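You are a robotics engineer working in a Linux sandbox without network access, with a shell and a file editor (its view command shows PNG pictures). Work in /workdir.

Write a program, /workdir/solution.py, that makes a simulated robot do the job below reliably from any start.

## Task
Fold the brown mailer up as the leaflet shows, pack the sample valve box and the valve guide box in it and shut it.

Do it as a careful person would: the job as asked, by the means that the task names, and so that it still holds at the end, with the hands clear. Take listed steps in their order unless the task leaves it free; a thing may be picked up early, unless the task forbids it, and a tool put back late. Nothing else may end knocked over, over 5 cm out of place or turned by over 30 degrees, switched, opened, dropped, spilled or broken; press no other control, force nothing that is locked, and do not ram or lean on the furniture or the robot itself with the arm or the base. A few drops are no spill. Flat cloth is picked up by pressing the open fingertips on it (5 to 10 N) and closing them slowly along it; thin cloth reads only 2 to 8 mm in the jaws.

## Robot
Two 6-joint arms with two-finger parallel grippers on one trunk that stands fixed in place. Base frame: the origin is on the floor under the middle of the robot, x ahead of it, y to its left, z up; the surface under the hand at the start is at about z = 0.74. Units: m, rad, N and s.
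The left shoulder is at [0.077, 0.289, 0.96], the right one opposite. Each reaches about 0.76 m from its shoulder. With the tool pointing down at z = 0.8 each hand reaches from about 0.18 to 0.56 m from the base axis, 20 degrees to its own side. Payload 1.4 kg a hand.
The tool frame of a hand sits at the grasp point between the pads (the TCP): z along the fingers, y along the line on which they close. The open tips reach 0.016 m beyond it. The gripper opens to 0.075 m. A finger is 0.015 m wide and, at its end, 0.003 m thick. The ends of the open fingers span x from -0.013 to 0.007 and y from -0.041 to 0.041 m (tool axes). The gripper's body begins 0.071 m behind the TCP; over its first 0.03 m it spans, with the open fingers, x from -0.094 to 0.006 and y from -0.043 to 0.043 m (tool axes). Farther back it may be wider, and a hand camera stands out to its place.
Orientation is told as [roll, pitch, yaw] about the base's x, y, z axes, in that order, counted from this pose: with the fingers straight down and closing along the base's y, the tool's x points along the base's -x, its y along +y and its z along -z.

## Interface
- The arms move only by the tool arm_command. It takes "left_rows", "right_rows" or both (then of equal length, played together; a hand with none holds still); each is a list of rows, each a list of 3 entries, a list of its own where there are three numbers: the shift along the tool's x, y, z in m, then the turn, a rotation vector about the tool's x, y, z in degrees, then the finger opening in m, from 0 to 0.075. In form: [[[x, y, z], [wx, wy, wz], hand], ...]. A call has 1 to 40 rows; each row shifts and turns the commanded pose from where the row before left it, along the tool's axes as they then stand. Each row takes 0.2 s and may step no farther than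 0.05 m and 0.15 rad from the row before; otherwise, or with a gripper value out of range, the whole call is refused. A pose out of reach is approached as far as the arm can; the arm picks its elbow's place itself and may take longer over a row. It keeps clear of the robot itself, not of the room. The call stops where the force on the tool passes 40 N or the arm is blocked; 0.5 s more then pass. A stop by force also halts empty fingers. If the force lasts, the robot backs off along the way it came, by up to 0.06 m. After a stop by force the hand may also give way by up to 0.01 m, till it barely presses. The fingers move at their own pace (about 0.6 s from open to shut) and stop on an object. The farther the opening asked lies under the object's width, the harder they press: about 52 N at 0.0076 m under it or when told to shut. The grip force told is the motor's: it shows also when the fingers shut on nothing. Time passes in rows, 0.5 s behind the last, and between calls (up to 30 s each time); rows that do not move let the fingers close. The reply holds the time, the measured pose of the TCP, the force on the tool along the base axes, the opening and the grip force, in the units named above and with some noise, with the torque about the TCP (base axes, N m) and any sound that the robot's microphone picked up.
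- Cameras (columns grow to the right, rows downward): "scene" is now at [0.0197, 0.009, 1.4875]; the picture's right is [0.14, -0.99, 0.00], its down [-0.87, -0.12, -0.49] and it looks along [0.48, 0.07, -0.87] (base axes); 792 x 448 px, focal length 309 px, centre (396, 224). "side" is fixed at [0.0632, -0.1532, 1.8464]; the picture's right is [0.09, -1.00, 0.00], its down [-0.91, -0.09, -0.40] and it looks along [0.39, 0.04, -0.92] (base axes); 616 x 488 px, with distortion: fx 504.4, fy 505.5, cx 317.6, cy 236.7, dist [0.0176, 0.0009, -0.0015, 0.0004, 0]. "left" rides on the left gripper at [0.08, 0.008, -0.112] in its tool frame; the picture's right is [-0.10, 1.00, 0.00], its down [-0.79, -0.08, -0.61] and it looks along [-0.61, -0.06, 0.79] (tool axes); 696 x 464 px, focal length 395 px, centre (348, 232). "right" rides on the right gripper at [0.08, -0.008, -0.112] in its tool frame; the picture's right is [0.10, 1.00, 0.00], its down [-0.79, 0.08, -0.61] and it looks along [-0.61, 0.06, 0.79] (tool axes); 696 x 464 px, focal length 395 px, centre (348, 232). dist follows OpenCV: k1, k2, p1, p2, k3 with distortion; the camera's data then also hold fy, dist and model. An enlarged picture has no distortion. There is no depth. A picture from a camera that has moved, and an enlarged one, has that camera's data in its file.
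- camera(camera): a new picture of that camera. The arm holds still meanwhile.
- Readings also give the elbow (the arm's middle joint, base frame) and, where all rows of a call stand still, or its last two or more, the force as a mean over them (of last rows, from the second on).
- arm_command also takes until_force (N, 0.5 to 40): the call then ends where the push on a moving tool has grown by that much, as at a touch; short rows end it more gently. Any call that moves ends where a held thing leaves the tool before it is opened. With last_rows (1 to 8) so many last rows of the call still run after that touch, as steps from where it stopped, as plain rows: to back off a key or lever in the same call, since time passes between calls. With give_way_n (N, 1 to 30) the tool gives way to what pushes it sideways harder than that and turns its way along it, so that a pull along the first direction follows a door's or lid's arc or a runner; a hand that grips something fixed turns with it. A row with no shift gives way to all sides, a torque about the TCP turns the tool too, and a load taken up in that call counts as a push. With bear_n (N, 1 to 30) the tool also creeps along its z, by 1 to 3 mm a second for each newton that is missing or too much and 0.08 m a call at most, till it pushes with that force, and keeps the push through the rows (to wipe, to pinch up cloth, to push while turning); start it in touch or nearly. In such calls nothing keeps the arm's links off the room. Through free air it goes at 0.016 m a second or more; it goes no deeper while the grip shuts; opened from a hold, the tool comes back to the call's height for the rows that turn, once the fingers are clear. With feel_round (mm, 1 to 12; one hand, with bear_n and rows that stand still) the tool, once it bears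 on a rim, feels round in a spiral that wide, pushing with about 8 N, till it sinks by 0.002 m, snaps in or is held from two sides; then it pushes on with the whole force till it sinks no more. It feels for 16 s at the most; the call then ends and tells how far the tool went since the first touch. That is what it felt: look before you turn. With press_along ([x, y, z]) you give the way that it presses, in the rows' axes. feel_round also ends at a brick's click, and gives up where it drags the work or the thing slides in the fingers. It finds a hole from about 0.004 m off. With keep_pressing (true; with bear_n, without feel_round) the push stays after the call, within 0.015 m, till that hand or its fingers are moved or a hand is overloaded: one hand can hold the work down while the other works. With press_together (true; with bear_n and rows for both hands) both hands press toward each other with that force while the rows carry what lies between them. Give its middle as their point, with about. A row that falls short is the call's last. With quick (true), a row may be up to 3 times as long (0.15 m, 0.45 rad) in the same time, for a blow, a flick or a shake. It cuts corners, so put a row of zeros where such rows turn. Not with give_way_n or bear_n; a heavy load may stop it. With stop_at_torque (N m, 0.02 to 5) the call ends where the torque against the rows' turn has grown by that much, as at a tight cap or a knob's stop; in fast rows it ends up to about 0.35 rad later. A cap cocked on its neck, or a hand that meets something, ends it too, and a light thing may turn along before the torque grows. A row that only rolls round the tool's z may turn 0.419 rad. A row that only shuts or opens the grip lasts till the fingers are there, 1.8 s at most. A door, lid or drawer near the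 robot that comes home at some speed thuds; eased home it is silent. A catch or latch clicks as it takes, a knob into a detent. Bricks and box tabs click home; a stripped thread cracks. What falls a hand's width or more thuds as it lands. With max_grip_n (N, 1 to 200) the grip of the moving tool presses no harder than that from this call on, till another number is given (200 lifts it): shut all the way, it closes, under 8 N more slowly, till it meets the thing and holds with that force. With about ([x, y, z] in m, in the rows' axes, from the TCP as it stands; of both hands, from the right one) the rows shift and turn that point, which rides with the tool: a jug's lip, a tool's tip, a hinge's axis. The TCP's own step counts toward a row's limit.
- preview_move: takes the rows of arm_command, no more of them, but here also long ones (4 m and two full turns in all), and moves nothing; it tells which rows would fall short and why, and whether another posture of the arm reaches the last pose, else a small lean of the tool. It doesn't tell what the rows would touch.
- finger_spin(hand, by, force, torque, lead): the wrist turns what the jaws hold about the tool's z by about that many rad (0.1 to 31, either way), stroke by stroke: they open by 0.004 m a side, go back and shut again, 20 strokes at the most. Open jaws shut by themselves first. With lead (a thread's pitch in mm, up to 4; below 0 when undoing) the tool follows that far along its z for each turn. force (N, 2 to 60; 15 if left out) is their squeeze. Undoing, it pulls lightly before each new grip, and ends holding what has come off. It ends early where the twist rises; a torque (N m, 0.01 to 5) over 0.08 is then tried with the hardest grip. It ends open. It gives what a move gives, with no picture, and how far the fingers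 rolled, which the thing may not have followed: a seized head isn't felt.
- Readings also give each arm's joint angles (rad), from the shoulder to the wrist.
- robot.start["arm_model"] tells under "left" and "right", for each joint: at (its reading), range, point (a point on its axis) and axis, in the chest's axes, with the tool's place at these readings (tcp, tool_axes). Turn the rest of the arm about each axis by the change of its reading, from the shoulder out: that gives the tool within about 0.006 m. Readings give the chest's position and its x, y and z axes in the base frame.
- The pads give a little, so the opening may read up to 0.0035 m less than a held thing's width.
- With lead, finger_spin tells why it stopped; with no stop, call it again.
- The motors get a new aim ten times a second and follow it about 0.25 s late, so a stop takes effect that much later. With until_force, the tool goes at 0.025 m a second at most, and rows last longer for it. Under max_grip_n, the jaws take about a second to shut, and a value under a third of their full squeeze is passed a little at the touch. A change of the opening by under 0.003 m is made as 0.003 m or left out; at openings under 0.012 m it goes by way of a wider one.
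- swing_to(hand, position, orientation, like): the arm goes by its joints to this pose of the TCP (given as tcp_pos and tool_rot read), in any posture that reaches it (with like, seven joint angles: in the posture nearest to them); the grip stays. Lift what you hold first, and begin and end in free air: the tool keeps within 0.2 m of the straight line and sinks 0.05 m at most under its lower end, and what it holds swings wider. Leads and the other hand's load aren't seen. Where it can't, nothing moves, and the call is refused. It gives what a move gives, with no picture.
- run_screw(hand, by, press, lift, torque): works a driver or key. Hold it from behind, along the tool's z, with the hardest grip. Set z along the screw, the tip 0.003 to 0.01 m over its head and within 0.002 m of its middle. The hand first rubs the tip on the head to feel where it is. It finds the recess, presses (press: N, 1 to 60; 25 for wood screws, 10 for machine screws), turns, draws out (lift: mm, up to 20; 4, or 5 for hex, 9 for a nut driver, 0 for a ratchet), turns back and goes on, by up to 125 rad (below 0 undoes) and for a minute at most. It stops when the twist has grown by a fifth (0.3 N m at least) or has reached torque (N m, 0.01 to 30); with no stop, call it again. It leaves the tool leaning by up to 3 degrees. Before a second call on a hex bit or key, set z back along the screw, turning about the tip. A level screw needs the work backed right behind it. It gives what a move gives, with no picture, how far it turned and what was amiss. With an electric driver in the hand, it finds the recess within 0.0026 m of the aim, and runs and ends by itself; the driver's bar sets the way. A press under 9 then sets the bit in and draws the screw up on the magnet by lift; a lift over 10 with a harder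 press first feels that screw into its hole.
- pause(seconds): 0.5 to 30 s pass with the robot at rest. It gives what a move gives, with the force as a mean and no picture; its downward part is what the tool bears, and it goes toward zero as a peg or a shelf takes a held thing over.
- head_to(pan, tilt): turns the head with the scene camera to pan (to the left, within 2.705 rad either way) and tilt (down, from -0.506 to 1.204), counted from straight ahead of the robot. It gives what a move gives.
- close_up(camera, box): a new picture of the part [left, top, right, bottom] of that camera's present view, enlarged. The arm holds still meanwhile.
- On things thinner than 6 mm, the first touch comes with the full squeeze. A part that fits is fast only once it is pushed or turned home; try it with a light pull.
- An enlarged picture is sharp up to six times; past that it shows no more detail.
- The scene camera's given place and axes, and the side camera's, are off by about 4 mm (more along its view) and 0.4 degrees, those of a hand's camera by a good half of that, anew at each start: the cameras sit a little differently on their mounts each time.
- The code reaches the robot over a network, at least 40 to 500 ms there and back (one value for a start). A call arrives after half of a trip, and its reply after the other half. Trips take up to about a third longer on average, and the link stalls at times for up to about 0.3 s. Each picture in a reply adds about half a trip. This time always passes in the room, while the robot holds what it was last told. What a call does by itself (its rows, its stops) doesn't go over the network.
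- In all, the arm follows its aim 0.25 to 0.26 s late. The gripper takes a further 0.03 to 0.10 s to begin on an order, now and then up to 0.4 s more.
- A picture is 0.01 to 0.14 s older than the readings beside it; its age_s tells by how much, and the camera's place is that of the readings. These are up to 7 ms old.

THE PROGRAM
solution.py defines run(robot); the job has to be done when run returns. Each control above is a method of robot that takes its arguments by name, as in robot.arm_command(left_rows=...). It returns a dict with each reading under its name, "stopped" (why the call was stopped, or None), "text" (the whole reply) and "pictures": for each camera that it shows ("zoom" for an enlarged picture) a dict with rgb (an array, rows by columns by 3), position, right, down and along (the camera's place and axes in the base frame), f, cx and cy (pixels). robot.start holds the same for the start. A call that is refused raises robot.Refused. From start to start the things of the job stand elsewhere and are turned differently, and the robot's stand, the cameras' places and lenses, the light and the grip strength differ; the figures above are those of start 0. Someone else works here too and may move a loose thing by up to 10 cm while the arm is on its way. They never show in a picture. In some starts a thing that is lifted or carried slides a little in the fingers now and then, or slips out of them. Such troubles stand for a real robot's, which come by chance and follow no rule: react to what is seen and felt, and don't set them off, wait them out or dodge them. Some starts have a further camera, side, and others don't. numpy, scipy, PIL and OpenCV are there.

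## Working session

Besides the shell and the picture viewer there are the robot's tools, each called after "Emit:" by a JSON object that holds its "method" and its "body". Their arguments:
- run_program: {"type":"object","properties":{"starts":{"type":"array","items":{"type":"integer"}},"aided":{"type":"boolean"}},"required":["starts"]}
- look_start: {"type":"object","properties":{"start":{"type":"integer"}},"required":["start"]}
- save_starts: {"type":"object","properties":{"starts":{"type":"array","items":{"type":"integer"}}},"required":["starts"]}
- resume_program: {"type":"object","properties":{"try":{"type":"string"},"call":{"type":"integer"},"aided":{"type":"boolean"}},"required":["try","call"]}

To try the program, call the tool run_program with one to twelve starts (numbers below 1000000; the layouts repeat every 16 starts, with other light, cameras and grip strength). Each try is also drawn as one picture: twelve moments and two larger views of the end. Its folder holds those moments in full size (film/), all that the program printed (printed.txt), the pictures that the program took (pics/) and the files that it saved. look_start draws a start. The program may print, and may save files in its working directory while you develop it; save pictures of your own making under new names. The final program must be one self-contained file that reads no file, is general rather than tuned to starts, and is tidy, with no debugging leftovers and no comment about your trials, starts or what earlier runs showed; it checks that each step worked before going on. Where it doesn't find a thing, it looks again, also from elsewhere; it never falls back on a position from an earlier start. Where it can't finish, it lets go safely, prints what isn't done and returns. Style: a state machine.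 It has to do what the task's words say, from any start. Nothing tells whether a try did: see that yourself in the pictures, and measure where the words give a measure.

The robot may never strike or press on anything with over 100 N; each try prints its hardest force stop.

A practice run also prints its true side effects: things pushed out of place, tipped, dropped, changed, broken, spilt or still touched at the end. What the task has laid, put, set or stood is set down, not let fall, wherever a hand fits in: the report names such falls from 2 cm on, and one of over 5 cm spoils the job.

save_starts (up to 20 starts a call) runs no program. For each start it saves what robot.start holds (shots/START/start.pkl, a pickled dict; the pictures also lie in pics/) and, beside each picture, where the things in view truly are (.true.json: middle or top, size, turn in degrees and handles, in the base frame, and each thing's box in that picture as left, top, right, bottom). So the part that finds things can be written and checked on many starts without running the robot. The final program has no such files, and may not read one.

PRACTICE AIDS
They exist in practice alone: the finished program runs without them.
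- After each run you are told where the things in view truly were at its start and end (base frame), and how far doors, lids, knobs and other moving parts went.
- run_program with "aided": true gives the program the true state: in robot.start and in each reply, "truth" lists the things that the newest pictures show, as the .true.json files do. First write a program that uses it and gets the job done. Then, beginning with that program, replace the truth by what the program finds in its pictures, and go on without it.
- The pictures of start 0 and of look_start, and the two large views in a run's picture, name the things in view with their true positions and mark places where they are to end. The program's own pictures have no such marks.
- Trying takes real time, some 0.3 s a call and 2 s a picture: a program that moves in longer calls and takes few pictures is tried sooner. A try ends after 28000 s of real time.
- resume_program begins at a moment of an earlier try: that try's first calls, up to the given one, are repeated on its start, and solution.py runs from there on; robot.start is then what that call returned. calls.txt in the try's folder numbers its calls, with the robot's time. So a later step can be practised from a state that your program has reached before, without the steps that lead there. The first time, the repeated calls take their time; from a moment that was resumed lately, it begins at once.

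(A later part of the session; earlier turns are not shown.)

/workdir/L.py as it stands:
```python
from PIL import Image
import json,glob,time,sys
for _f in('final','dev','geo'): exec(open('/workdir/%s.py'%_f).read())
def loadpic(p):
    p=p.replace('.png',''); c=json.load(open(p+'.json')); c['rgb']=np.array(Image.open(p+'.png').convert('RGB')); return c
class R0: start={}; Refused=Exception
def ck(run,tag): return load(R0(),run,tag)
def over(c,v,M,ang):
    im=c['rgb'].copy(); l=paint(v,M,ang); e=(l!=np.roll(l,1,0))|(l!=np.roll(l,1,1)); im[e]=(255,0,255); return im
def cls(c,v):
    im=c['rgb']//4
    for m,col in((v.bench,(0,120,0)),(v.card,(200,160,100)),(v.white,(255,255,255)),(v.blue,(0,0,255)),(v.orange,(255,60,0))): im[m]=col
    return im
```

```bash
cd /workdir; cat eyes.py machine.py dev.py vt.py
```

```text
class Eyes(Rig):
    """What is known of the mailer, the two boxes and the leaflet, and the looks that keep it up to date."""

    def __init__(self, robot):
        super().__init__(robot)
        self.M, self.angles, self.boxes = None, dict.fromkeys(PANELS, 0), {}
        self.mounting, self.pan, self.wide = np.eye(4), None, None
        self.sights = {name: [] for name in SIDE}

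    def panels(self, M, names):
        """Blocks round some panels of the mailer at M."""
        blocks, places = [], frames(self.angles)
        for name in names:
            low, high = OUTLINES[name].min(0), OUTLINES[name].max(0)
            blocks.append((M @ places[name] @ pose((low + high) / 2), (high - low) / 2 + 0.002 * UP))
        return blocks

    def box_blocks(self):
        return [(B, SIZES[name] / 2) for name, B in self.boxes.items()]

    def obstacles(self):
        return self.box_blocks() + ([] if self.M is None else self.panels(self.M, PANELS))

    def head_view(self, pan=0.0):
        if pan != self.pan:
            self.take(self.robot.head_to(pan=pan, tilt=1.08))
        self.pan, self.wide = pan, View(self.picture('scene'), self.mounting)
        return self.wide

    def hand_view(self, arm):
        self.pause(0.5)
        view = View(self.picture(arm.name))
        view.place = arm.camera_at(arm.q, arm.way)
        return view

    def enlarged(self, points):
        """An enlarged picture of the head camera that takes in these points."""
        wide = self.wide if self.pan == 0 else self.head_view()
        pixels = wide.pixels(points)
        box = np.clip([pixels.min(0) - 16, pixels.max(0) + 16], 0, wide.shape[::-1]).astype(int)
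        return View(self.robot.close_up(camera='scene', box=box.ravel().tolist())['pictures']['zoom'], self.mounting)

    def mailer_view(self, *poses):
        """An enlarged picture of the mailer, as it was last seen and with each of these sets of angles."""
        places = [frames({**self.angles, **angles}) for angles in ({}, *poses)]
        return self.enlarged(np.vstack([apply(self.M @ place[name], OUTLINES[name]) for place in places for name in PANELS]))

    def search(self, what, find, sure):
        """Look for a thing until it is seen: straight ahead, to both sides, then from each hand."""
        for pan in (0.0, 0.5, -0.5):
            found, score = find(self.head_view(pan))
            if score > sure:
                return found
        for arm in self.arms.values():
            self.travel(arm, pose([0.36, 0.24 * arm.s, 1.08], Ry(-0.7) @ DOWN))
            found, score = find(self.hand_view(arm))
            self.go_home(arm)
            if score > sure:
                return found
        raise Stuck('the %s is not to be seen' % what)

    def see_blank(self):
        """Find the flat blank. As it lies on the bench, it also shows how the head camera sits on its mount."""
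        self.M = self.search('flat mailer', find_blank, 0.6)
        view = self.mailer_view()
        seen, _, count = fit_blank(view, inv(view.place) @ self.M, (0.01, 0.02), (20, 12, 8, 6, 4, 3))
        if count < 100:
            raise Stuck('the edges of the flat mailer are not clear')
        self.M = on_table(flat_of(view.place @ seen))
        self.mounting = self.mounting @ inv(view.place) @ self.M @ inv(seen)

    def see_mailer(self, choices):
        """Measure the mailer's place and the angles that the last step may have changed."""
        for _ in range(3):
            M, angles, astray = fit_mailer(self.mailer_view(*itertools.chain(*choices)), self.M, self.angles, choices)
            if astray < 0.1:
                self.M, self.angles = M, angles
                return
            self.M = self.search('mailer', lambda view: find_mailer(view, M, angles), 0.6)
        raise Stuck('the shape of the mailer is not clear')

    def see_box(self, name):
        self.boxes.pop(name, None)
        B = self.search(name, lambda view: find_box(view, name), 0.35)
        closer, share = fit_box(self.enlarged(B[:3, 3] + 0.07 * np.array([X, -X, Y, -Y])), name, B)
        self.boxes[name] = closer if share > 0.3 else B

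    def viewpoints(self, arm, count):
        """Tool poses from which the hand's camera sees the flat blank, and that differ much in all joints."""
        chance, found, other = np.random.default_rng(len(self.sights[arm.name])), [], self.other(arm)
        others, blocks, sight = balls(other, other.q, other.width), [BENCH, self.leaflet] + self.obstacles(), unit([-0.4, 0, 0.9])
        for _ in range(2000):
            z = leaning(chance.uniform(0, 60), Rz(chance.uniform(0, 7)) @ X)
            R = aimed([0, 0, 0], z, Rz(chance.uniform(0, 7)) @ X)[:3, :3]
            target = apply(self.M, [0, 0.03, 0]) + [*chance.uniform(-0.06, 0.06, 2), 0]
            T = pose(target - R @ (arm.mount[:3, 3] + sight * chance.uniform(0.26, 0.34)), R)
            q = arm.joints_for(T)
            if slack(q) > 0.1 and (R @ sight)[2] < -0.6 and self.room(arm, q, 0.075, blocks, others) > 0.03:
                found.append((q, T))
        chosen = found[:1]
        while len(chosen) < min(count, len(found)):
            chosen.append(max(found, key=lambda f: min(norm((f[0] - c[0]) * [2, 2, 1.5, 1, 1, 0.5]) for c in chosen)))
        return [T for q, T in sorted(chosen, key=lambda c: c[0][5])]

    def learn_arm(self, arm, count):
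        """Find the arm's errors from its camera's pictures of the flat blank."""
        sights, M = list(self.sights[arm.name]), self.M
        for T in self.viewpoints(arm, count):
            if self.way_to(arm, T, 0.075):
                self.travel(arm, T, 0.075)
                view = self.hand_view(arm)
                search = ((0.02, 0.07), (40, 28, 18, 10, 6, 4, 4)) if len(sights) < 4 else ((0.01, 0.03), (20, 12, 6, 4, 4))
                seen, weight, points = fit_blank(view, inv(view.place) @ M, *search)
                if points > 60:
                    sights.append((arm.q, arm.way, M, seen, weight))
                    calibrate(arm, sights)
        self.go_home(arm)
        self.see_blank()
        if stride(M, self.M, 0.002, 0.01) > 1:
            calibrate(arm, self.sights[arm.name])
            raise Stuck('the mailer has been moved')
        self.sights[arm.name] = sights


# ---------------------------------------------------------------- the state machine

# A state: its task in words, the test that it is done, what it does, the hinge angles that may then be seen, and how often to try.
State = namedtuple('State', 'task done act choices tries', defaults=((), 3))


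def rivals(name, *angles):
    return [{name: angle} for angle in angles]


class Job(Hands):
    """The job as a row of states. The machine is always in the first state whose result it has not seen."""

    def __init__(self, robot):
        super().__init__(robot)
        self.surveyed, self.packed, self.tries = False, set(), Counter()

    def states(self):
        left, right, up = self.left, self.right, lambda name, least: self.angles[name] > least
        front, back = rivals('F', 0, 15, 45, 70, 88), rivals('B', 0, 30, 65, 85)
        states = [State('find the mailer and the two boxes', lambda: self.surveyed, self.survey)]

        def for_each(arms, task, done, act, choices=lambda key: (), tries=3):
            states.extend(State(task % arm.name, partial(done, arm.name[0]), partial(act, arm), choices(arm.name[0]), tries) for arm in arms)

        def lessons(task, least, count):
            states.extend(State(task % arm.name, lambda arm=arm: len(self.sights[arm.name]) >= least, partial(self.learn_arm, arm, count))
                          for arm in (left, right))

        lessons('get to know the %s arm', 3, 4)
        states += [State('put the %s aside' % name, partial(self.is_aside, name), partial(self.park, arm, name), tries=5)
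                   for arm, name in ((left, BLUE), (right, ORANGE))]
        states += [State('bring the mailer within reach', self.is_placed, self.place, tries=12)]
        lessons('get to know the %s arm well', 9, 8)
        states += [State('crease the front wall', lambda: up('F', 10), self.crease_front, [front], 5),
                   State('raise the front wall', lambda: up('F', 55), self.raise_front, [front]),
                   State('lift the edge of the tuck flap', lambda: up('T', 10) or up('B', 55), self.crease_tuck, [rivals('T', 0, 18)], 5),
                   State('raise the back wall', lambda: up('B', 55), self.raise_back, [back])]
        for_each((right, left), 'fold in the %s ears', lambda k: up(k + 'FE', 65) and up(k + 'BE', 65), self.fold_ears,
                 lambda k: [rivals(k + ear, -8, 40, 85) for ear in ('FE', 'BE')])
        for_each((right, left), 'roll the %s side wall home', lambda k: up(k + 'O', 80) and up(k + 'T', 75), self.fold_side,
                 lambda k: [[{k + 'O': o, k + 'T': t, k + 'I': i} for o, t, i in ((0, 0, 0), (50, 0, 0), (51, 44, 65), (90, 90, 90))]])
        states += [State('pack the %s' % name, lambda name=name: name in self.packed, partial(self.load, arm, name), tries=5)
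                   for arm, name in ((right, ORANGE), (left, BLUE))]
        states += [State('fold the tuck flap', lambda: up('T', 55) or up('L', 30), self.bend_tuck, [rivals('T', 18, 45, 75)])]
        for_each((right, left), 'fold the %s wing of the lid', lambda k: up(k + 'W', 78), self.bend_wing, lambda k: [rivals(k + 'W', 0, 50, 95)])
        return states + [State('shut the lid', lambda: up('L', 84), partial(self.shut, left),
                               [[{'L': 0, 'T': 75}, {'L': 53, 'T': 75}, {'L': 70, 'T': 95}, {'L': 90, 'T': 90}]])]

    def survey(self):
        self.go_home(*sorted(self.arms.values(), key=lambda arm: -abs(arm.goal()[1, 3])))
        self.leaflet = find_leaflet(self.head_view()) or self.leaflet
        self.see_blank()
        for name in SIZES:
            self.see_box(name)
        self.surveyed = True

    def is_flat(self):
        return not any(self.angles.values())

    def is_aside(self, name):
        return not self.is_flat() or name in self.boxes and norm(self.boxes[name][:2, 3] - PARKS[name]) < 0.06

    def workplace(self):
        return LID_AWAY if self.angles['B'] > 55 else LID_LEFT

    def is_placed(self):
        leeway = 1 if self.is_flat() else 1.6
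        return stride(self.M, self.workplace(), 0.018, 0.08) < leeway or self.angles['L'] > 30

    def place(self):
        (self.turn_tray if self.angles['F'] > 55 else self.slide_blank)(self.workplace())

    def crease_front(self):
        self.crease([(35, -56.5), (-35, -56.5)], (0, -1), 63)
        self.angles['F'] = 15

    def crease_tuck(self):
        self.crease([(0, 229.1), (30, 229.1), (-30, 229.1)], (0, 1), 56)
        self.angles['T'] = 18

    def raise_front(self):
        self.pin(self.left, (0, 12, 3), leaning(45, -Y), X)
        self.raise_wall(self.right, 'F', 35, [(0, 48), (160, 46)])
        self.go_home(self.right)
        self.unpin(self.left)

    def raise_back(self):
        self.pin(self.right, (186, 0, 3), leaning(40, Y), X, 0.03)
        self.raise_wall(self.left, 'B', 45, [(0, 208), (80, 205), (100, 55), (160, 50)])
        self.go_home(self.left)
        self.unpin(self.right)

    def fold_ears(self, arm):
        holder = self.other(arm)
        self.hold_front(holder)
        for wall in 'BF':
            if self.angles[arm.name[0] + wall + 'E'] <= 65:
                self.fold_ear(arm, wall)
        self.go_home(arm)
        self.let_go(holder)

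    def fold_side(self, arm):
        holder = self.other(arm)
        self.hold_front(holder, 0.03)
        if self.angles['B'] < 85:
            self.stand_back(arm)
        if self.angles[arm.name[0] + 'T'] + self.angles[arm.name[0] + 'I'] < 70:
            self.raise_side(arm, holder)
        else:
            self.catch_side(arm)
        self.roll_side(arm)
        self.latch(arm)
        self.go_home(arm)
        self.let_go(holder)

    def load(self, arm, name):
        self.pack(arm, name)
        self.go_home()
        self.see_mailer([])
        self.see_box(name)
        if all(abs(apply(inv(self.M), self.boxes[name][:3, 3])[:2]) < [0.093, 0.06] - SIZES[name][:2] / 2):
            self.packed.add(name)
            del self.boxes[name]

    def bend_tuck(self):
        self.hold_lid(self.left)
        self.fold_tuck(self.right)
        if self.angles['rW'] <= 78:
            self.fold_wing(self.right)
        self.go_home(self.right)
        self.let_go(self.left, backed(self.left.goal(), 0.09))

    def bend_wing(self, arm):
        holder = self.other(arm)
        self.hold_front(holder, 0.01)
        self.fold_wing(arm)
        self.go_home(arm)
        self.let_go(holder)

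    def look(self, choices):
        """Bring the hands out of the way and see how things stand."""
        self.go_home()
        if self.is_flat():
            self.see_blank()
        else:
            self.see_mailer(list(choices) + [[{name: angle}] for name, angle in self.angles.items() if angle])

    def attempt(self, action):
        """Do something; where it breaks off, say why. Tells whether it ran through."""
        try:
            action()
        except (Stuck, self.robot.Refused) as trouble:
            print('  broke off:', trouble)
            return False
        return True

    def step(self, state):
        print(state.task)
        if not self.attempt(state.act):
            self.attempt(self.withdraw)
        return not self.surveyed or any(self.attempt(partial(self.look, state.choices)) for _ in range(2))

    def run(self):
        states = self.states()
        while state := next((s for s in states if not s.done()), None):
            self.tries[state.task] += 1
            if self.tries[state.task] > state.tries or not self.step(state):
                print('Not done:', '; '.join(s.task for s in states[states.index(state):]))
                return
        print('The mailer is folded, packed and shut.')


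def run(robot):
    Job(robot).run()


import pickle,sys,time
np.set_printoptions(precision=3,suppress=True,linewidth=200)
def P(*a):
    with open('out.txt','a') as f: f.write(' '.join(map(str,a))+'\n')
class Spy:
    def __init__(s,robot,n=0,known=None): s.r=robot; s.n=n; s.start=robot.start; s.Refused=robot.Refused; s.known=known or {}; s.t=0; s.g=None; s.log=[]; s.note(robot.start); s.tag=''
    def note(s,r):
        for t in r.get('truth',[]): s.known[t['name']]=t
        s.truth=list(s.known.values())
    def __getattr__(s,k):
        f=getattr(s.r,k)
        def g(**kw):
            s.n+=1; s.tag=where(); r=f(**kw); s.note(r); s.t=r.get('t',s.t)
            for a in r:
                if a in('stopped','text','t','taken','truth','pictures','chest position','chest axes','head pan, tilt','stops so far') or a.startswith('left') or a.startswith('right') or 'times' in a: continue
                if a=='heard' and str(r[a]).count('click')==0 and 'thud' not in str(r[a]) and 'crack' not in str(r[a]): continue
                P('  ~',s.n,s.tag,a[:40],str(r[a])[:60])
            if s.g is not None and 'left_tcp_pos' in r:
                h={}
                for n,a in s.g.arms.items(): h[n]=(a.tool_at(inverse(a.s,told_pose(r,n)),a.way),r[n+'_grip_width'],a.goal(),r[n+'_wrist_force'],r[n+'_finger_force'])
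                pickle.dump(dict(n=s.n,hands=h,truth=s.truth,M=s.g.M,boxes=dict(s.g.boxes),tag=s.tag,t=s.t,raw={n:(inverse(a.s,a.told),inverse(a.s,told_pose(r,n)),r[n+'_wrist_force'],r[n+'_torque']) for n,a in s.g.arms.items()}),open('log.pkl','ab'))
            return r
        return g
SHORT={'front wall':'F','back wall':'B','lid':'L','tuck flap':'T','front ear':'FE','back ear':'BE','outer wall':'O','wall top':'T','inner wall':'I','lid wing':'W'}
def truth_angles(tr):
    o={}
    for t in tr:
        if 'now' in t:
            n=t['name'][13:]; p=''
            for w in('left ','right '):
                if n.startswith(w): p=w[0]; n=n[len(w):]
            o[p+SHORT.get(n,n)]=t['now']
    return o
def truth_M(tr):
    t=[t for t in tr if t['name']=='brown mailer']
    return on_table([*t[0]['centre'][:2],rad(t[0]['yaw'])]) if t else None
def truth_boxes(tr): return {t['name']:pose(t['centre'],Rz(rad(t['yaw']))) for t in tr if t['name'] in('sample valve box','valve guide box')}
def angs(tr,only=None):
    o=['%s=%.0f'%kv for kv in sorted(truth_angles(tr).items()) if abs(kv[1])>1.5 and (only is None or kv[0] in only)]
    return ' '.join(o+['M(%d %d %d)%d/%d'%(t['centre'][0]*1e3,t['centre'][1]*1e3,t['centre'][2]*1e3-741,t['yaw'],t['tilt']) for t in tr if t['name']=='brown mailer'])
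def where():
    f=sys._getframe(2); o=[]
    while f:
        n=f.f_code.co_name
        if n in vars(Hands) or n in('travel','see_box','see_blank','see_mailer','learn_arm'): o.append(n)
        f=f.f_back
    return '<'.join(o[:3])
def save(g,tag):
    r=g.robot; d={k:v for k,v in g.__dict__.items() if k not in('arms','left','right','robot','reply','wide')}; d['pan']=None
    pickle.dump((r.n,r.known,d,{n:a.__dict__ for n,a in g.arms.items()}),open('st_%s.pkl'%tag,'wb'))
def load(robot,run,tag):
    n,known,d,arms=pickle.load(open('/workdir/runs/%s/st_%s.pkl'%(run,tag),'rb')); g=Dev.__new__(Dev); g.__dict__.update(d); g.robot=Spy(robot,n,known); g.arms={}; g.reply=robot.start
    for k,v in arms.items(): a=Arm.__new__(Arm); a.__dict__.update(v); g.arms[k]=a
    g.left,g.right=g.arms['left'],g.arms['right']; g.robot.g=g; g.tries=Counter(); return g
def fresh(robot):
    g=Dev(Spy(robot)); g.robot.g=g; return g
CHEAT=False; MAXTRY=99
def fmt(a): return ' '.join('%s=%.0f'%kv for kv in a.items() if abs(kv[1])>1.5)
def dM(A,B): return '(%.0f %.0f %.1f)'%tuple(flat_of(inv(A)@B)*[1e3,1e3,57.3])
class Dev(Job):
    shift=np.eye(4)
    def enlarged(g,points):
        v=Job.enlarged(g,points); g.zoomed=g.robot.n; return v
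    def see_blank(g):
        Job.see_blank(g); T=truth_M(g.robot.truth)
        if T is not None: g.shift=g.M@inv(T)
    def see_mailer(g,choices):
        T=truth_M(g.robot.truth); prior=(g.M,dict(g.angles))
        try: Job.see_mailer(g,choices)
        except Stuck:
            if not CHEAT: raise
            P('   vision stuck')
        if T is None: return
        T=g.shift@truth_M(g.robot.truth); ta=truth_angles(g.robot.truth)
        pickle.dump(dict(n=g.zoomed,prior=prior,choices=choices,M=T,angles=ta,mounting=g.mounting,boxes={k:g.shift@v for k,v in truth_boxes(g.robot.truth).items()}),open('looks.pkl','ab'))
        off={k:g.angles[k]-v for k,v in ta.items() if k in g.angles and abs(g.angles[k]-v)>5}
        P('   vis',dM(T,g.M),fmt(off))
        if CHEAT: g.M=T; g.angles={k:(lambda v:v*(abs(v)>1.5))(ta.get(k,0)) for k in PANELS}
    def see_box(g,name):
        Job.see_box(g,name); T=truth_boxes(g.robot.truth).get(name)
        if T is not None: P('   box',name[:6],dM(g.shift@T,g.boxes[name]),'at',T[:3,3]) if stride(pose((g.shift@T)[:3,3]),pose(g.boxes[name][:3,3]),0.005,1)>1 else 0
    def attempt(g,action):
        try: action()
        except (Stuck,g.robot.Refused) as e:
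            import traceback; P('  BROKE',g.robot.n,str(e)[:130],'<'.join(f.name for f in traceback.extract_tb(e.__traceback__)[1:5])); return False
        return True
    def step(g,state):
        n=g.robot.n; save(g,n); before=truth_angles(g.robot.truth)
        if getattr(g,'until','') and g.until in state.task or g.tries[state.task]>MAXTRY: raise SystemExit
        ok=Job.step(g,state); now=truth_angles(g.robot.truth) or g.angles; before=before or getattr(g,'seen',{}); g.seen=dict(now)
        P('%d %s: %s %s t%d'%(n,state.task[:28],' '.join('%s=%.0f'%(k,v) for k,v in now.items() if abs(v-before.get(k,0))>2.5),'(%.0f %.0f %.0f)'%tuple(flat_of(g.M)*[1e3,1e3,57.3]) if g.M is not None else '',g.robot.t)); return ok
    def survey(g):
        Job.survey(g); t=[t for t in g.robot.truth if 'leaflet' in t['name']]
        P('   leaflet',flat_of(g.leaflet[0]),'%.2f'%g.leaflet[1][1],[(x['centre'][:2],x['yaw']) for x in t])
# vision test on looks.pkl: python3 vt.py 'glob' [show n...]
exec(open('/workdir/L.py').read())
def looks(pat):
    o=[]
    for d in sorted(glob.glob('/workdir/runs/'+pat)):
        if not os.path.exists(d+'/looks.pkl'): continue
        f=open(d+'/looks.pkl','rb')
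        while True:
            try: e=pickle.load(f)
            except EOFError: break
            fs=[p for p in sorted(glob.glob(d+'/pics/*_zoom.png'))]; e['d']=d; o.append(e)
    return o
import os
def picture_of(e):
    k=e.get('pic')
    if k is None:
        lines=[l.split() for l in open(e['d']+'/calls.txt')]; zs=[int(l[0]) for l in lines if len(l)>3 and l[3]=='close_up']; fs=sorted(glob.glob(e['d']+'/pics/*_zoom.png'),key=lambda p:int(os.path.basename(p).split('_')[0]))
        k=fs[zs[-len(fs):].index(e['n'])]
    return loadpic(k)
```

```bash
cd /workdir; sed -n 1,250p job.py
```

```text
# ---------------------------------------------------------------- the hands' work

PARKS = {BLUE: (0.53, 0.44), ORANGE: (0.39, -0.47)}
BERTHS = {ORANGE: (0.028, 20), BLUE: (-0.019, 0)}  # place in the tray, and degrees of tip
CREASE = 1.1  # N m that it takes to fold a metre of crease
LID = ('L', 'T', 'lW', 'rW')
LID_LEFT = on_table([0.35, 0.02, 0.0])
LID_AWAY = on_table([0.38, 0.0, -np.pi / 2])
HUB = pose([0, 0.06, 0])
SPOTS = np.array([(x, y, 3) for x, y in symmetric([(195, 0), (125, 0), (115, -88), (115, 88), (105, 185)]) + [(0, -90), (0, 175), (0, 255)]]) / 1000
# The fingertip's way behind an ear: the ear's angle, the spot on the flat blank, and the hand's heading, lean and roll.
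EAR_WAYS = {'B': [(-8, 130, 76, 25, 52, 70), (45, 130, 82, 40, 53, 60), (85, 130, 86, 60, 52, 40), (105, 130, 84, 70, 47, 25),
                  (125, 129, 77, 80, 46, 12), (142, 129, 71, 88, 46, 2)],
            'F': [(-8, 134, 73, 10, 52, 0), (50, 134, 78, 10, 52, 0), (100, 130, 90, 2, 52, 0), (141, 129, 90, -7, 52, 0)]}
# The way of two fingertips that shut the lid: angles of lid and tuck flap, mm from their hinge on each, and the push.
LID_WAY = [(-3, 86, -3, 44, 0), (0, 104, 13, 44, 2), (4, 116, 22, 42, 4), (18, 117, 28, 40, 4), (32, 117, 32, 38, 4), (44, 117, 34, 37, 4),
           (52, 118, 35, 36, 3.5), (59, 120, 36, 35, 3), (66, 116, 36, 33, 3), (67, 100, 34, 30, 2), (68, 60, 34, 32, 2), (74, 25, 30, 40, 3),
           (82, 15, 30, 45, 4), (90, 8, 28, 45, 9)]


def steps(a, b, by):
    return np.linspace(a, b, int(np.ceil(abs(b - a) / by)) + 1)


class Hands(Eyes):
    """What the hands can do to the mailer and the two boxes."""

    def at(self, point, z, y, touch=(0, 0)):
        """A tool pose from a fingertip place in the mailer's axes, in mm."""
        return self.M @ aimed(np.array(point) / 1000, z, y, np.array(touch) / 1000)

    def press(self, spots, force, spot=(0, 0)):
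        """Set hovering fingertips down gently at their poses and bear on them."""
        self.move({a: [raised(T, 0.007)] for a, T in spots.items()})
        self.settle(list(spots), 0.002)
        self.move({a: [raised(T, -0.002), Go(T, None, -force * UP, spot)] for a, T in spots.items()}, 0.022)

    def pin(self, arm, point, z, y, opening=0.07, force=20):
        """Hold the card down with both fingertips."""
        T = max((self.at(point, z, np.multiply(y, flip)) for flip in (1, -1)),
                key=lambda T: self.ease(arm, [T, raised(T, 0.09)], opening))
        self.travel(arm, raised(T, 0.09), opening)
        self.press({arm: T}, force)

    def unpin(self, arm):
        self.move({arm: [arm.goal(), raised(arm.goal(), 0.09)]})

    def stroke(self, arm, points):
        """Poses that lead the shut fingertips over points, as many of them as are in easy reach."""
        best = (0, 0, [])
        blocks = STAND + [self.leaflet] + self.box_blocks()
        for lean, roll in ((3, 0), (3, 1), (3, -1), (18, 1), (18, -1), (32, 1), (32, -1)):
            way = []
            for p in points:
                away = unit((p - [0.06, 0.3 * arm.s, 0]) * [1, 1, 0])
                T = aimed(p, leaning(lean, away), np.cross(UP, away)) @ pose([0, 0, 0], Rz(roll * np.pi / 2))
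                joints = [arm.joints_for(raised(T, h)) for h in (0, 0.05)]
                if p[0] < 0.265 or min(map(slack, joints)) < 0.08 or min(gap(*balls(arm, q, 0), blocks) for q in joints) < 0.005:
                    break
                way.append(T)
            best = max(best, (len(way), -lean, way), key=lambda b: b[:2])
        return best[2]

    def slide_blank(self, goal, weight=6):
        """Bear on the flat blank with both hands, far apart, and slide it towards goal, as far as one stroke gets."""
        places = [between(self.M @ HUB, goal @ HUB, u) @ inv(HUB) for u in np.linspace(0, 1, 13)]
        arms, best = (self.left, self.right), (0, None)
        strokes = [[(spot, self.stroke(arm, [apply(M, spot) for M in places])) for spot in SPOTS] for arm in arms]
        for (one, left), (two, right) in itertools.product(*strokes):
            span, count = min(norm(one - two), 0.32), 0
            for poses in zip(left, right) if span > 0.2 and min(len(left), len(right)) * span > best[0] else ():
                (a, ra), (b, rb) = (balls(arm, arm.joints_for(T), 0) for arm, T in zip(arms, poses))
                if (norm(a[:, None] - b, axis=2) - ra[:, None] - rb).min() < 0.03:
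                    break
                count += 1
            if count > 1 and count * span > best[0]:
                best = (count * span, {self.left: left[:count], self.right: right[:count]})
        if not best[0]:
            raise Stuck('the hands do not reach the flat mailer')
        ways = best[1]
        for arm, way in ways.items():
            self.travel(arm, raised(way[0], 0.04), 0.0)
        self.press({arm: way[0] for arm, way in ways.items()}, weight)
        self.move({arm: [Go(B, None, weight * (0.4 * unit((B - A)[:3, 3] + 1e-9) - UP)) for A, B in zip(way, way[1:])]
                   for arm, way in ways.items()}, 0.08, rest=1)
        self.move({arm: [way[-1], raised(way[-1], 0.05)] for arm, way in ways.items()})

    def wall_grasp(self, x, lean, flip, upright):
        """A tool pose, in the mailer's axes, that has the front wall's top between the fingertips."""
        return frames({'F': upright})['F'] @ aimed([x, -0.101, 0.0015], [np.sin(rad(lean)), np.cos(rad(lean)), 0], UP * flip)

    def pinch(self, arm, T, near):
        self.travel(arm, near, 0.04)
        self.move({arm: [T]})
        self.settle([arm], 0.002)
        arm.holding = True
        self.move({arm: [Go(T, 0.0)]}, rest=5, max_grip_n=35)

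    def let_go(self, arm, away=None):
        T = arm.goal()
        self.move({arm: [T, Go(T, 0.03)]}, rest=2, max_grip_n=200)
        arm.holding = False
        self.move({arm: [backed(T, 0.05) if away is None else away]})

    def hold_front(self, arm, x=0.05):
        """Hold the mailer down by its upright front wall, from the arm's own side."""
        T, upright = (self.M @ self.wall_grasp(-x * arm.s, 42 * arm.s, arm.s, angle) for angle in (self.angles['F'], 89))
        self.pinch(arm, T, raised(T, 0.045))
        self.move({arm: [Go(upright, None, -4 * UP), Go(upright, None, -12 * UP)]}, 0.05)
        self.angles['F'] = 88

    def turn_tray(self, goal):
        """Take the mailer by its upright front wall and slide it to goal."""
        places, options = [between(self.M, goal, u) for u in np.linspace(0, 1, 9)], []
        for arm, x, lean, flip in itertools.product(self.arms.values(), (-0.06, -0.03, 0.03, 0.06), (0, 15, -15, 30, -30), (1, -1)):
            way = [M @ self.wall_grasp(x, lean, flip, 85) for M in places]
            ease = self.ease(arm, way + [raised(way[0], 0.045), raised(way[-1], 0.045)], 0.04)
            if ease > 0:
                room = min(gap(*(b[10:] for b in balls(arm, arm.joints_for(T), 0)), self.panels(M, LID)) for M, T in zip(places, way))
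                options.append((min(ease, 8 * room), arm, way))
        if not options:
            raise Stuck('no hand can turn the mailer')
        _, arm, way = max(options, key=lambda o: o[0])
        self.go_home(self.other(arm))
        self.pinch(arm, way[0], raised(way[0], 0.045))
        self.move({arm: [raised(T, 0.001) for T in way]}, 0.08, rest=2)
        self.M = goal
        self.let_go(arm)

    def ease(self, arm, poses, grip=0.0):
        """How easily the arm takes these poses: under zero, it cannot."""
        joints = [arm.joints_for(T) for T in poses]
        spare = min(map(slack, joints))
        if spare < 0.02:
            return -1.0
        return min(spare - 0.02, 5 * min(gap(*balls(arm, q, grip), STAND + [self.leaflet]) for q in joints))

    def crease(self, hinges, out, length, roll=38, weight=24, squeeze=14):
        """Break a flat flap's crease: one fingertip comes against its edge, the other stands behind the hinge, and the hand rolls."""
        out, wide = np.array([*out, 0.0]), length + 12

        def hand(hinge, flip, degrees, width, height=0, beyond=0):
            z, y = leaning(degrees, out), leaning(degrees + 90, out)
            return self.at([*hinge, 3 + height] + (beyond - 12) * out, z, y * flip, (0, -flip * width / 2))

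        def poses(*where):
            return (hand(*where, -5, wide, 40, 8), hand(*where, -5, wide, 3.5, 8), hand(*where, -5, wide, 3.5, -6), hand(*where, -5, wide),
                    hand(*where, roll, wide - 3), hand(*where, roll, 75), backed(hand(*where, roll, 75, 30), 0.02))

        arm, way, flip = max(((a, poses(h, f), f) for a in self.arms.values() for h in hinges for f in (1, -1)),
                             key=lambda option: self.ease(*option[:2], 0.075))
        outward, outer, inner = self.M[:3, :3] @ out, (0, flip * wide / 2000), (0, -flip * wide / 2000)
        self.travel(arm, way[0], wide / 1000)
        self.press({arm: way[1]}, 1.5, outer)
        self.move({arm: [Go(way[2], None, -1.5 * (UP + outward), outer)]}, 0.03, rest=1)
        shift = pose(outward * (outward @ (arm.tool() - way[3])[:3, 3]))
        down, rolled, end, away = (shift @ T for T in way[3:])
        self.move({arm: [Go(down, None, -3 * UP), Go(down, None, -weight * UP, inner)]}, 0.03)
        self.move({arm: [Go(down, (wide - 13) / 1000, -weight * UP, inner)]}, rest=3, max_grip_n=squeeze)
        self.move({arm: [Go(rolled, None, -weight * UP, inner)]}, 0.09, rest=4)
        self.move({arm: [Go(end, 0.075, -weight * UP, inner)]}, rest=2, max_grip_n=200)
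        self.move({arm: [end, away]})

    def behind(self, panel, angles, point, z, y, force, opening=0.0, spot=(0, 0)):
        """The fingertip pushing on the outer face of a panel, at a point given as on the flat blank."""
        F = frames({**self.angles, **angles})[panel]
        p = apply(F, [point[0] / 1000, point[1] / 1000, -0.002])
        p[2] = max(p[2], 0.002)
        return Go(self.M @ aimed(p, z, y, spot), opening, self.M[:3, :3] @ F[:3, 2] * force, spot)

    def wedge(self, arm, T, out):
        """Slide the fingertips along the bench under a flap's raised edge, to T."""
        out = self.M[:3, :3] @ out
        self.travel(arm, raised(pose(out * 0.04) @ T, 0.04), 0.0)
        self.press({arm: pose(out * 0.04) @ T}, 1.5)
        for push in (2, 3.5, 5):
            self.move({arm: [Go(T, None, -1.5 * UP - push * out)]}, 0.03)
            if out @ (arm.tool() - T)[:3, 3] < 0.005:
                return
        self.move({arm: [pose(out * 0.04) @ T]}, 0.05)
        raise Stuck('the fingertips do not get under the flap')

    def raise_wall(self, arm, wall, x, arc, hold=12):
        """Push the front or back wall up and well beyond upright; arc lists (degrees, mm from the hinge)."""
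        out = Y if wall == 'B' else -Y
        arc = [(a, np.interp(a, *zip(*arc))) for a in np.unique(np.r_[steps(arc[0][0], arc[-1][0], 10), [a for a, r in arc]])]
        way = max(([self.behind(wall, {wall: a}, (x, out[1] * (56.5 + r)), leaning(52, -out), out * flip, CREASE * 180 / r * min(1, a / 15))
                    for a, r in arc] for flip in (1, -1)), key=lambda w: self.ease(arm, [go.pose for go in w]))
        self.wedge(arm, way[0].pose, out)
        self.move({arm: way})
        self.pause(hold)
        self.move({arm: [backed(way[-1].pose, 0.13)]})
        self.angles[wall] = 87

    def fold_ear(self, arm, wall, hold=11):
        """Push an ear on the arm's side round its upright hinge, well beyond square; low down, so that its wall stays put."""
        side, back, ear = -arm.s, (1 if wall == 'B' else -1), arm.name[0] + wall + 'E'
        table, way = np.array(EAR_WAYS[wall]), []
        for a in steps(table[0, 0], table[-1, 0], 15):
            out, height, heading, lean, roll = (np.interp(a, table[:, 0], column) for column in table.T[1:])
            towards = -side * np.cos(rad(heading)) * X + np.sin(rad(heading)) * Y
            z = leaning(lean, towards)
            way.append(self.behind(ear, {ear: a}, (side * out, back * height), z, turn(z * side * rad(roll)) @ np.cross(UP, towards),
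                                   CREASE * 57 / 40 * (a > 0)))
        ready = pose(self.M[:3, :3] @ Y * back * 0.012) @ way[0].pose
        self.travel(arm, pose(self.M[:3, :3] @ [side * 0.04, 0, 0.02]) @ ready, 0.0)
        self.move({arm: [ready]}, 0.07)
        self.settle([arm], 0.002)
        self.move({arm: way})
        self.pause(hold)
        self.move({arm: [go.pose for go in way[:5:-1]] + [raised(backed(way[6].pose, 0.04), 0.03)]})
        self.angles[ear] = 90

    def stand_back(self, arm):
        """Bring the back wall upright, by a push behind the lid's wing."""
        side, wing = -arm.s, arm.name[0] + 'W'
        towards = -side * np.cos(rad(15)) * X + np.sin(rad(15)) * Y
        way = [self.behind(wing, {'B': a}, (side * 115, 175), leaning(60, towards), side * towards, 0) for a in (56, 70, 82, 94)]
        aside = pose(self.M[:3, :3] @ X * side * 0.05)
        self.travel(arm, aside @ way[0].pose, 0.0)
        self.move({arm: way}, 0.07, rest=3)
        self.move({arm: [way[2].pose, aside @ way[2].pose]})
        self.angles['B'] = 86

    def behind_side(self, arm, outer, rolled, inward, forward, along, opening=0):
        """A fingertip behind the inner wall on the arm's side: angles of the wall and of its roll, the hand's leans, and mm."""
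        side, key = -arm.s, arm.name[0]
        R = Rx(rad(forward)) @ Ry(side * rad(inward))
        angles = {key + 'O': outer, key + 'T': rolled / 2, key + 'I': rolled / 2}
        force = CREASE * 110 / (42 if rolled else 112) * min(1, outer / 15)
        return self.behind(key + 'I', angles, (side * np.interp(outer, (20, 90), (208, 205)), along), R @ -UP, R @ -X, force,
                           opening / 1000, (0.006 * forward / 40, side * opening / 2000))

    def raise_side(self, arm, holder):
        """Tip the tray to get under its flat side, raise that against the ears, and bend its inner half over them."""
        side, held = -arm.s, holder.goal()
        rise = [self.behind_side(arm, a, 0, np.interp(a, (30, 90), (52, 35)), np.interp(a, (20, 90), (0, 25)), -30) for a in steps(0, 90, 10)]
        over = [self.behind_side(arm, 90, a, np.interp(a, (0, 70), (35, 0)), np.interp(a, (0, 60), (25, 40)), np.interp(a, (0, 80), (-30, 0)))
                for a in steps(10, 80, 10)]
        edge = self.M @ pose([-side * 0.093, 0, 0])
        self.move({holder: [held, edge @ pose([0, 0, 0], Ry(-side * rad(5.5))) @ inv(edge) @ held]}, 0.05)
        try:
            self.wedge(arm, rise[0].pose, side * X)
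        finally:
            self.move({holder: [held]}, 0.05)
        self.move({holder: [Go(held, None, -16 * UP)]})
        self.move({arm: rise})
        self.move({arm: over}, 0.08)
```

```bash
cd /workdir; sed -n 250,440p job.py
```

```text
        self.move({arm: over}, 0.08)
        self.move({arm: [self.behind_side(arm, 90, 80, 0, 40, 0, 56)]}, 0.025)

    def catch_side(self, arm):
        """Take a half rolled side wall between the fingers and bring it upright."""
        wall, T = arm.name[0] + 'O', self.behind_side(arm, 90, 90, 0, 40, 0, 62).pose
        way = [self.M @ frames({wall: a})[wall] @ inv(self.M @ frames({wall: 90})[wall]) @ T for a in steps(min(self.angles[wall], 88), 96, 10)]
        self.travel(arm, backed(way[0], 0.06), 0.062)
        self.move({arm: way}, 0.05)

    def roll_side(self, arm):
        """Fold the inner wall down over the ears, between the fingers."""
        way = [self.behind_side(arm, 90, a, 0, 40, np.interp(a, (80, 155), (0, 20)), opening)
               for a, opening in ((95, 58), (115, 52), (135, 42), (155, 28), (172, 16))]
        self.move({arm: way[:2]}, 0.025)
        self.move({arm: way[2:]}, 0.025)

    def latch(self, arm):
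        """Close the fingers on the doubled side wall, so that its tabs stand over their slots, and press it home with the palm."""
        side, key, clicks = -arm.s, arm.name[0], self.clicks
        T, outward = self.M @ aimed([side * 0.089, 0.024, 0.012], leaning(46, Y), -X, (0.006, 0)), self.M[:3, 0] * side
        self.move({arm: [Go(raised(T, 0.012), 0.017)]}, 0.03, rest=2)
        self.move({arm: [Go(T, None, -3 * UP)]}, 0.02, rest=1)
        for opening, push in ((0.013, 5), (0.009, 5), (0.009, 22), (0.0, 22), (0.013, 24),
                              (0.013, 6), (0.008, 6), (0.008, 28), (0.0, 28), (0.013, 30)):
            self.move({arm: [Go(T, opening, 3 * outward - push * UP)]}, 0.03, rest=3)
            if self.clicks > clicks:
                break
        self.move({arm: [Go(T, 0.013, -12 * UP), Go(T, None, -22 * UP)]}, 0.02, rest=2)
        self.move({arm: [raised(T, 0.004), Go(raised(T, 0.004), 0.03)]}, rest=2)
        self.move({arm: [raised(T, 0.08)]})
        self.angles.update(zip((key + 'O', key + 'T', key + 'I'), (90, 90, 90) if self.clicks > clicks else (52, 36, 72)))

    def push_round(self, arm, way, free, hold=11):
        """Push a panel round its hinge till it stops, keep it there, and come back.

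        The way has a place for each few degrees, the first `free` of them short of the panel. The fingertip's measured
        place tells how far the panel has got and whether the push suffices. The other hand takes the reaction."""
        holder = self.other(arm)
        held, bearing = holder.goal(), holder.wrench[:3]
        tips = [apply(go.pose, [*go.spot, TIP]) for go in way]
        last, at, gain, stalls = len(way) - 1, free, 0.7, 0
        self.move({arm: [go.pose for go in way[:free]]})
        while at < last and stalls < (2 if at > 0.86 * last else 6):
            goal, force = min(at + 4, last), gain * way[at].force
            reaction = Go(held, None, bearing - force, torque=np.cross(apply(held, [0, 0, TIP]) - tips[at], force))
            self.move({arm: [way[goal]._replace(force=force)], holder: [reaction]})
            tip = apply(arm.tool(), [*way[goal].spot, TIP])
            now = min(range(max(free, at - 6), min(at + 12, last) + 1), key=lambda k: abs(unit(way[k].force) @ (tip - tips[k])))
            gain = np.clip(gain + 0.1 * (goal - 1 - now), 0.5, 1.8)
            at, stalls = max(at, now), (stalls + 1) * (now <= at)
        if at > 0.8 * last:
            self.pause(hold)
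        back = way[at:last // 2:-3] or [way[at]]
        self.move({arm: [go.pose for go in back] + [backed(back[-1].pose, 0.06)], holder: [Go(held, None, bearing)]})
        if at <= 0.8 * last:
            raise Stuck('a flap jams')

    def hold_lid(self, arm):
        """Hold the upright lid from the arm's side, across its flat wing."""
        T = self.M @ frames(self.angles)['L'] @ aimed([-arm.s * 0.064, 0.182, 0.0015], [arm.s * 0.9, -0.43, 0], UP * arm.s)
        self.pinch(arm, T, backed(T, 0.09))

    def fold_tuck(self, arm):
        """Push the tuck flap of the upright lid over, well beyond square."""
        side = -arm.s
        way = [self.behind('T', {'T': a}, (side * 15, 273), leaning(35, -side * X), -side * Y, 1.4 * CREASE * 154 / 44, spot=(0.004, 0))
               for a in steps(0, 124, 4)]
        self.travel(arm, raised(way[0].pose, 0.05), 0.0)
        self.push_round(arm, way, 4)
        self.angles['T'] = 90

    def fold_wing(self, arm):
        """Push the lid's wing on the arm's side round its upright hinge, well beyond square; low down, so that the lid stays up."""
        side, wing, way = -arm.s, arm.name[0] + 'W', []
        for a in steps(-20, 160, 4):
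            towards = Rz(-side * rad(np.interp(a, (60, 160), (15, 48)))) @ X * -side
            way.append(self.behind(wing, {wing: a}, (side * 124, 166), leaning(62, towards), side * towards, 1.2 * CREASE * 100 / 42,
                                   spot=(np.interp(a, (20, 160), (0.006, -0.003)), 0)))
        self.travel(arm, pose(self.M[:3, 0] * side * 0.04) @ way[0].pose, 0.0)
        self.push_round(arm, way, 5)
        self.angles[wing] = 90

    def astride_lid(self, arm, lid, tuck, on_lid, on_tuck, force):
        """One fingertip on the lid and the other on the tuck flap, so many mm from the hinge between them."""
        places, side = frames({**self.angles, 'L': lid, 'T': tuck}), -arm.s
        back = apply(places['L'], [side * 0.015, 0.2291 - on_lid / 1000, 0])
        span = back - apply(places['T'], [side * 0.015, 0.2291 + on_tuck / 1000, 0])
        spot = (0.004, -side * norm(span) / 2)
        z = np.cross(unit(span), X) - 0.45 * side * X
        return Go(self.M @ aimed(back, z, -side * span, spot), norm(span), -force * UP, spot)

    def shut(self, arm):
        """Fold the lid down between two fingertips that keep the tuck flap bent in, so that it enters behind the front wall."""
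        way = [self.astride_lid(arm, *row) for row in LID_WAY]
        self.travel(arm, raised(way[0].pose, 0.025), way[0].grip)
        self.move({arm: way[:1]})
        self.settle([arm], 0.002)
        for go in way[1:]:
            self.move({arm: [go]}, 0.05)
        self.pause(10)
        T = arm.goal()
        self.move({arm: [T, raised(T, 0.06)]}, 0.04)
        self.angles.update(L=90, T=90)

    def grasp_for(self, arm, name, goals, narrow):
        """A grasp across a box's width, in the box's axes, and the one of these poses where it is easiest to set down."""
        B, size, best = self.boxes[name], SIZES[name], (np.inf, None)
        for pitch, tilt, flip in itertools.product((0, 15, -15, 30, -30, 45, -45), (0, 12, -12, 24, -24), (1, -1)):
            R = Rx(rad(tilt)) @ Ry(rad(pitch))
            grasp = aimed(UP * (size[2] / 2 - 0.014 + 0.012 * abs(np.sin(rad(tilt)))), R @ -UP, R @ Y * flip)
            cost = abs(pitch) / 30 + abs(tilt) / 8
            ease = self.ease(arm, [B @ grasp, backed(B @ grasp, 0.06)], 0.075) if cost - 0.6 < best[0] else -1
            for G in goals if ease > 0.02 else ():
                way = [G @ grasp, backed(G @ grasp, 0.08)]
                spare = min(ease, self.ease(arm, way, 0.05), 0.6)
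                if spare > 0.02 and cost - spare < best[0] and way[0][2, 0] < (0.1 if narrow else 0.6):
                    best = (cost - spare, grasp, G)
        if best[1] is None:
            raise Stuck('the %s is out of reach' % name)
        return best[1:]

    def take_box(self, arm, name, grasp):
        """Close the fingers on a box, after a last look from just above it. Gives the tool's pose."""
        B, size = self.boxes[name], SIZES[name]
        self.travel(arm, backed(B @ grasp, 0.06), 0.075)
        self.move({arm: [backed(B @ grasp, 0.028)]}, 0.06)
        seen, share = fit_box(self.hand_view(arm), name, B)
        if share < 0.25 or stride(B, seen, 0.015, 0.25) > 1:
            raise Stuck('the %s is no longer where it was seen' % name)
        T = seen @ grasp
        self.move({arm: [backed(T, 0.028), T]}, 0.05)
        self.settle([arm], 0.002)
        if arm.tool()[2, 3] > T[2, 3] + 0.005:
            raise Stuck('a finger has come down on the %s' % name)
        self.move({arm: [Go(T, 0.0)]}, rest=7, max_grip_n=12)
        if abs(arm.width - size[1]) > 0.006:
            raise Stuck('the fingers have missed the %s' % name)
        del self.boxes[name]
        arm.cargo = np.array([[*apply(inv(grasp), X * x), norm(size[1:]) / 2, 0] for x in np.linspace(-0.42, 0.42, 5) * size[0]])
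        return T

    def set_down(self, arm, T, check=True):
        """Lower the box in the fingers until it stands, and let go."""
        self.move({arm: [raised(T, 0.015)]}, 0.07)
        self.settle([arm], 0.0015)
        self.move({arm: [raised(T, -0.002)]}, 0.02)
        if check and arm.tool()[2, 3] > T[2, 3] + 0.008:
            raise Stuck('the box does not go down')
        arm.cargo = arm.cargo[:0]
        self.move({arm: [Go(raised(T, -0.001), max(arm.width, 0.034) + 0.009)]}, rest=3, max_grip_n=200)
        self.move({arm: [raised(T, 0.015), raised(backed(T, 0.07), 0.015)]}, [0.04, 0.1])

    def carry(self, arm, name, goals, narrow=False):
        """Bring a box to one of these poses; if that goes wrong, put it back."""
        self.see_box(name)
        grasp, G = self.grasp_for(arm, name, goals, narrow)
        origin, T, over = self.take_box(arm, name, grasp), G @ grasp, G @ pose([0, 0, 0.092]) @ grasp
        beside = pose(self.M[:3, 0] * -arm.s * 0.23) @ over
        way = [raised(beside, -0.045), beside, over] if narrow else [raised(T, 0.04)]
        try:
            self.move({arm: [raised(origin, 0.04)]})
            self.travel(arm, way[0])
            self.move({arm: way}, 0.09)
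            self.set_down(arm, T)
        except (Stuck, self.robot.Refused) as trouble:
            if len(arm.cargo) and 'left the tool' not in str(trouble):
                self.move({arm: [raised(arm.goal(), max(0, way[-1][2, 3] - arm.goal()[2, 3]))]})
                self.travel(arm, raised(origin, 0.04))
                self.set_down(arm, origin, False)
            raise
        self.boxes[name] = raised(on_table(flat_of(G)), SIZES[name][2] / 2)

    def park(self, arm, name):
        self.carry(arm, name, [pose([*PARKS[name], TABLE + SIZES[name][2] / 2], Rz(a)) for a in np.arange(0, 2 * np.pi, np.pi / 8)])

    def pack(self, arm, name):
        """Set a box into the tray, tipped a little about its length so that the hand clears the nearer wall."""
        (length, width, height), (y, tip) = SIZES[name], BERTHS[name]
        edge = np.sign(tip) * width / 2
        G = self.M @ pose([-arm.s * (0.125 - length) / 2.2, y - edge, 0.003], Rx(rad(tip))) @ pose([0, edge, height / 2])
        self.carry(arm, name, [G, G @ pose([0, 0, 0], Rz(np.pi))], True)

    def withdraw(self):
        """After a step that broke off: stop pushing, open the fingers and draw the hands back, a holding one last."""
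        for arm in sorted(self.arms.values(), key=lambda a: a.holding):
            T, arm.cargo, arm.holding = arm.tool(), arm.cargo[:0], False
            ways = [away for away in (raised(backed(T, 0.06), 0.02), raised(T, 0.07), backed(T, 0.07)) if self.ease(arm, [away]) > -0.1]
            if ways and stride(T, arm.home(), 0.05, 0.2) > 1:
                self.move({arm: [T, Go(T, min(0.075, max(0.02, arm.width + 0.012)))]}, rest=2, max_grip_n=200)
                self.move({arm: ways[:1]}, 0.06)
```

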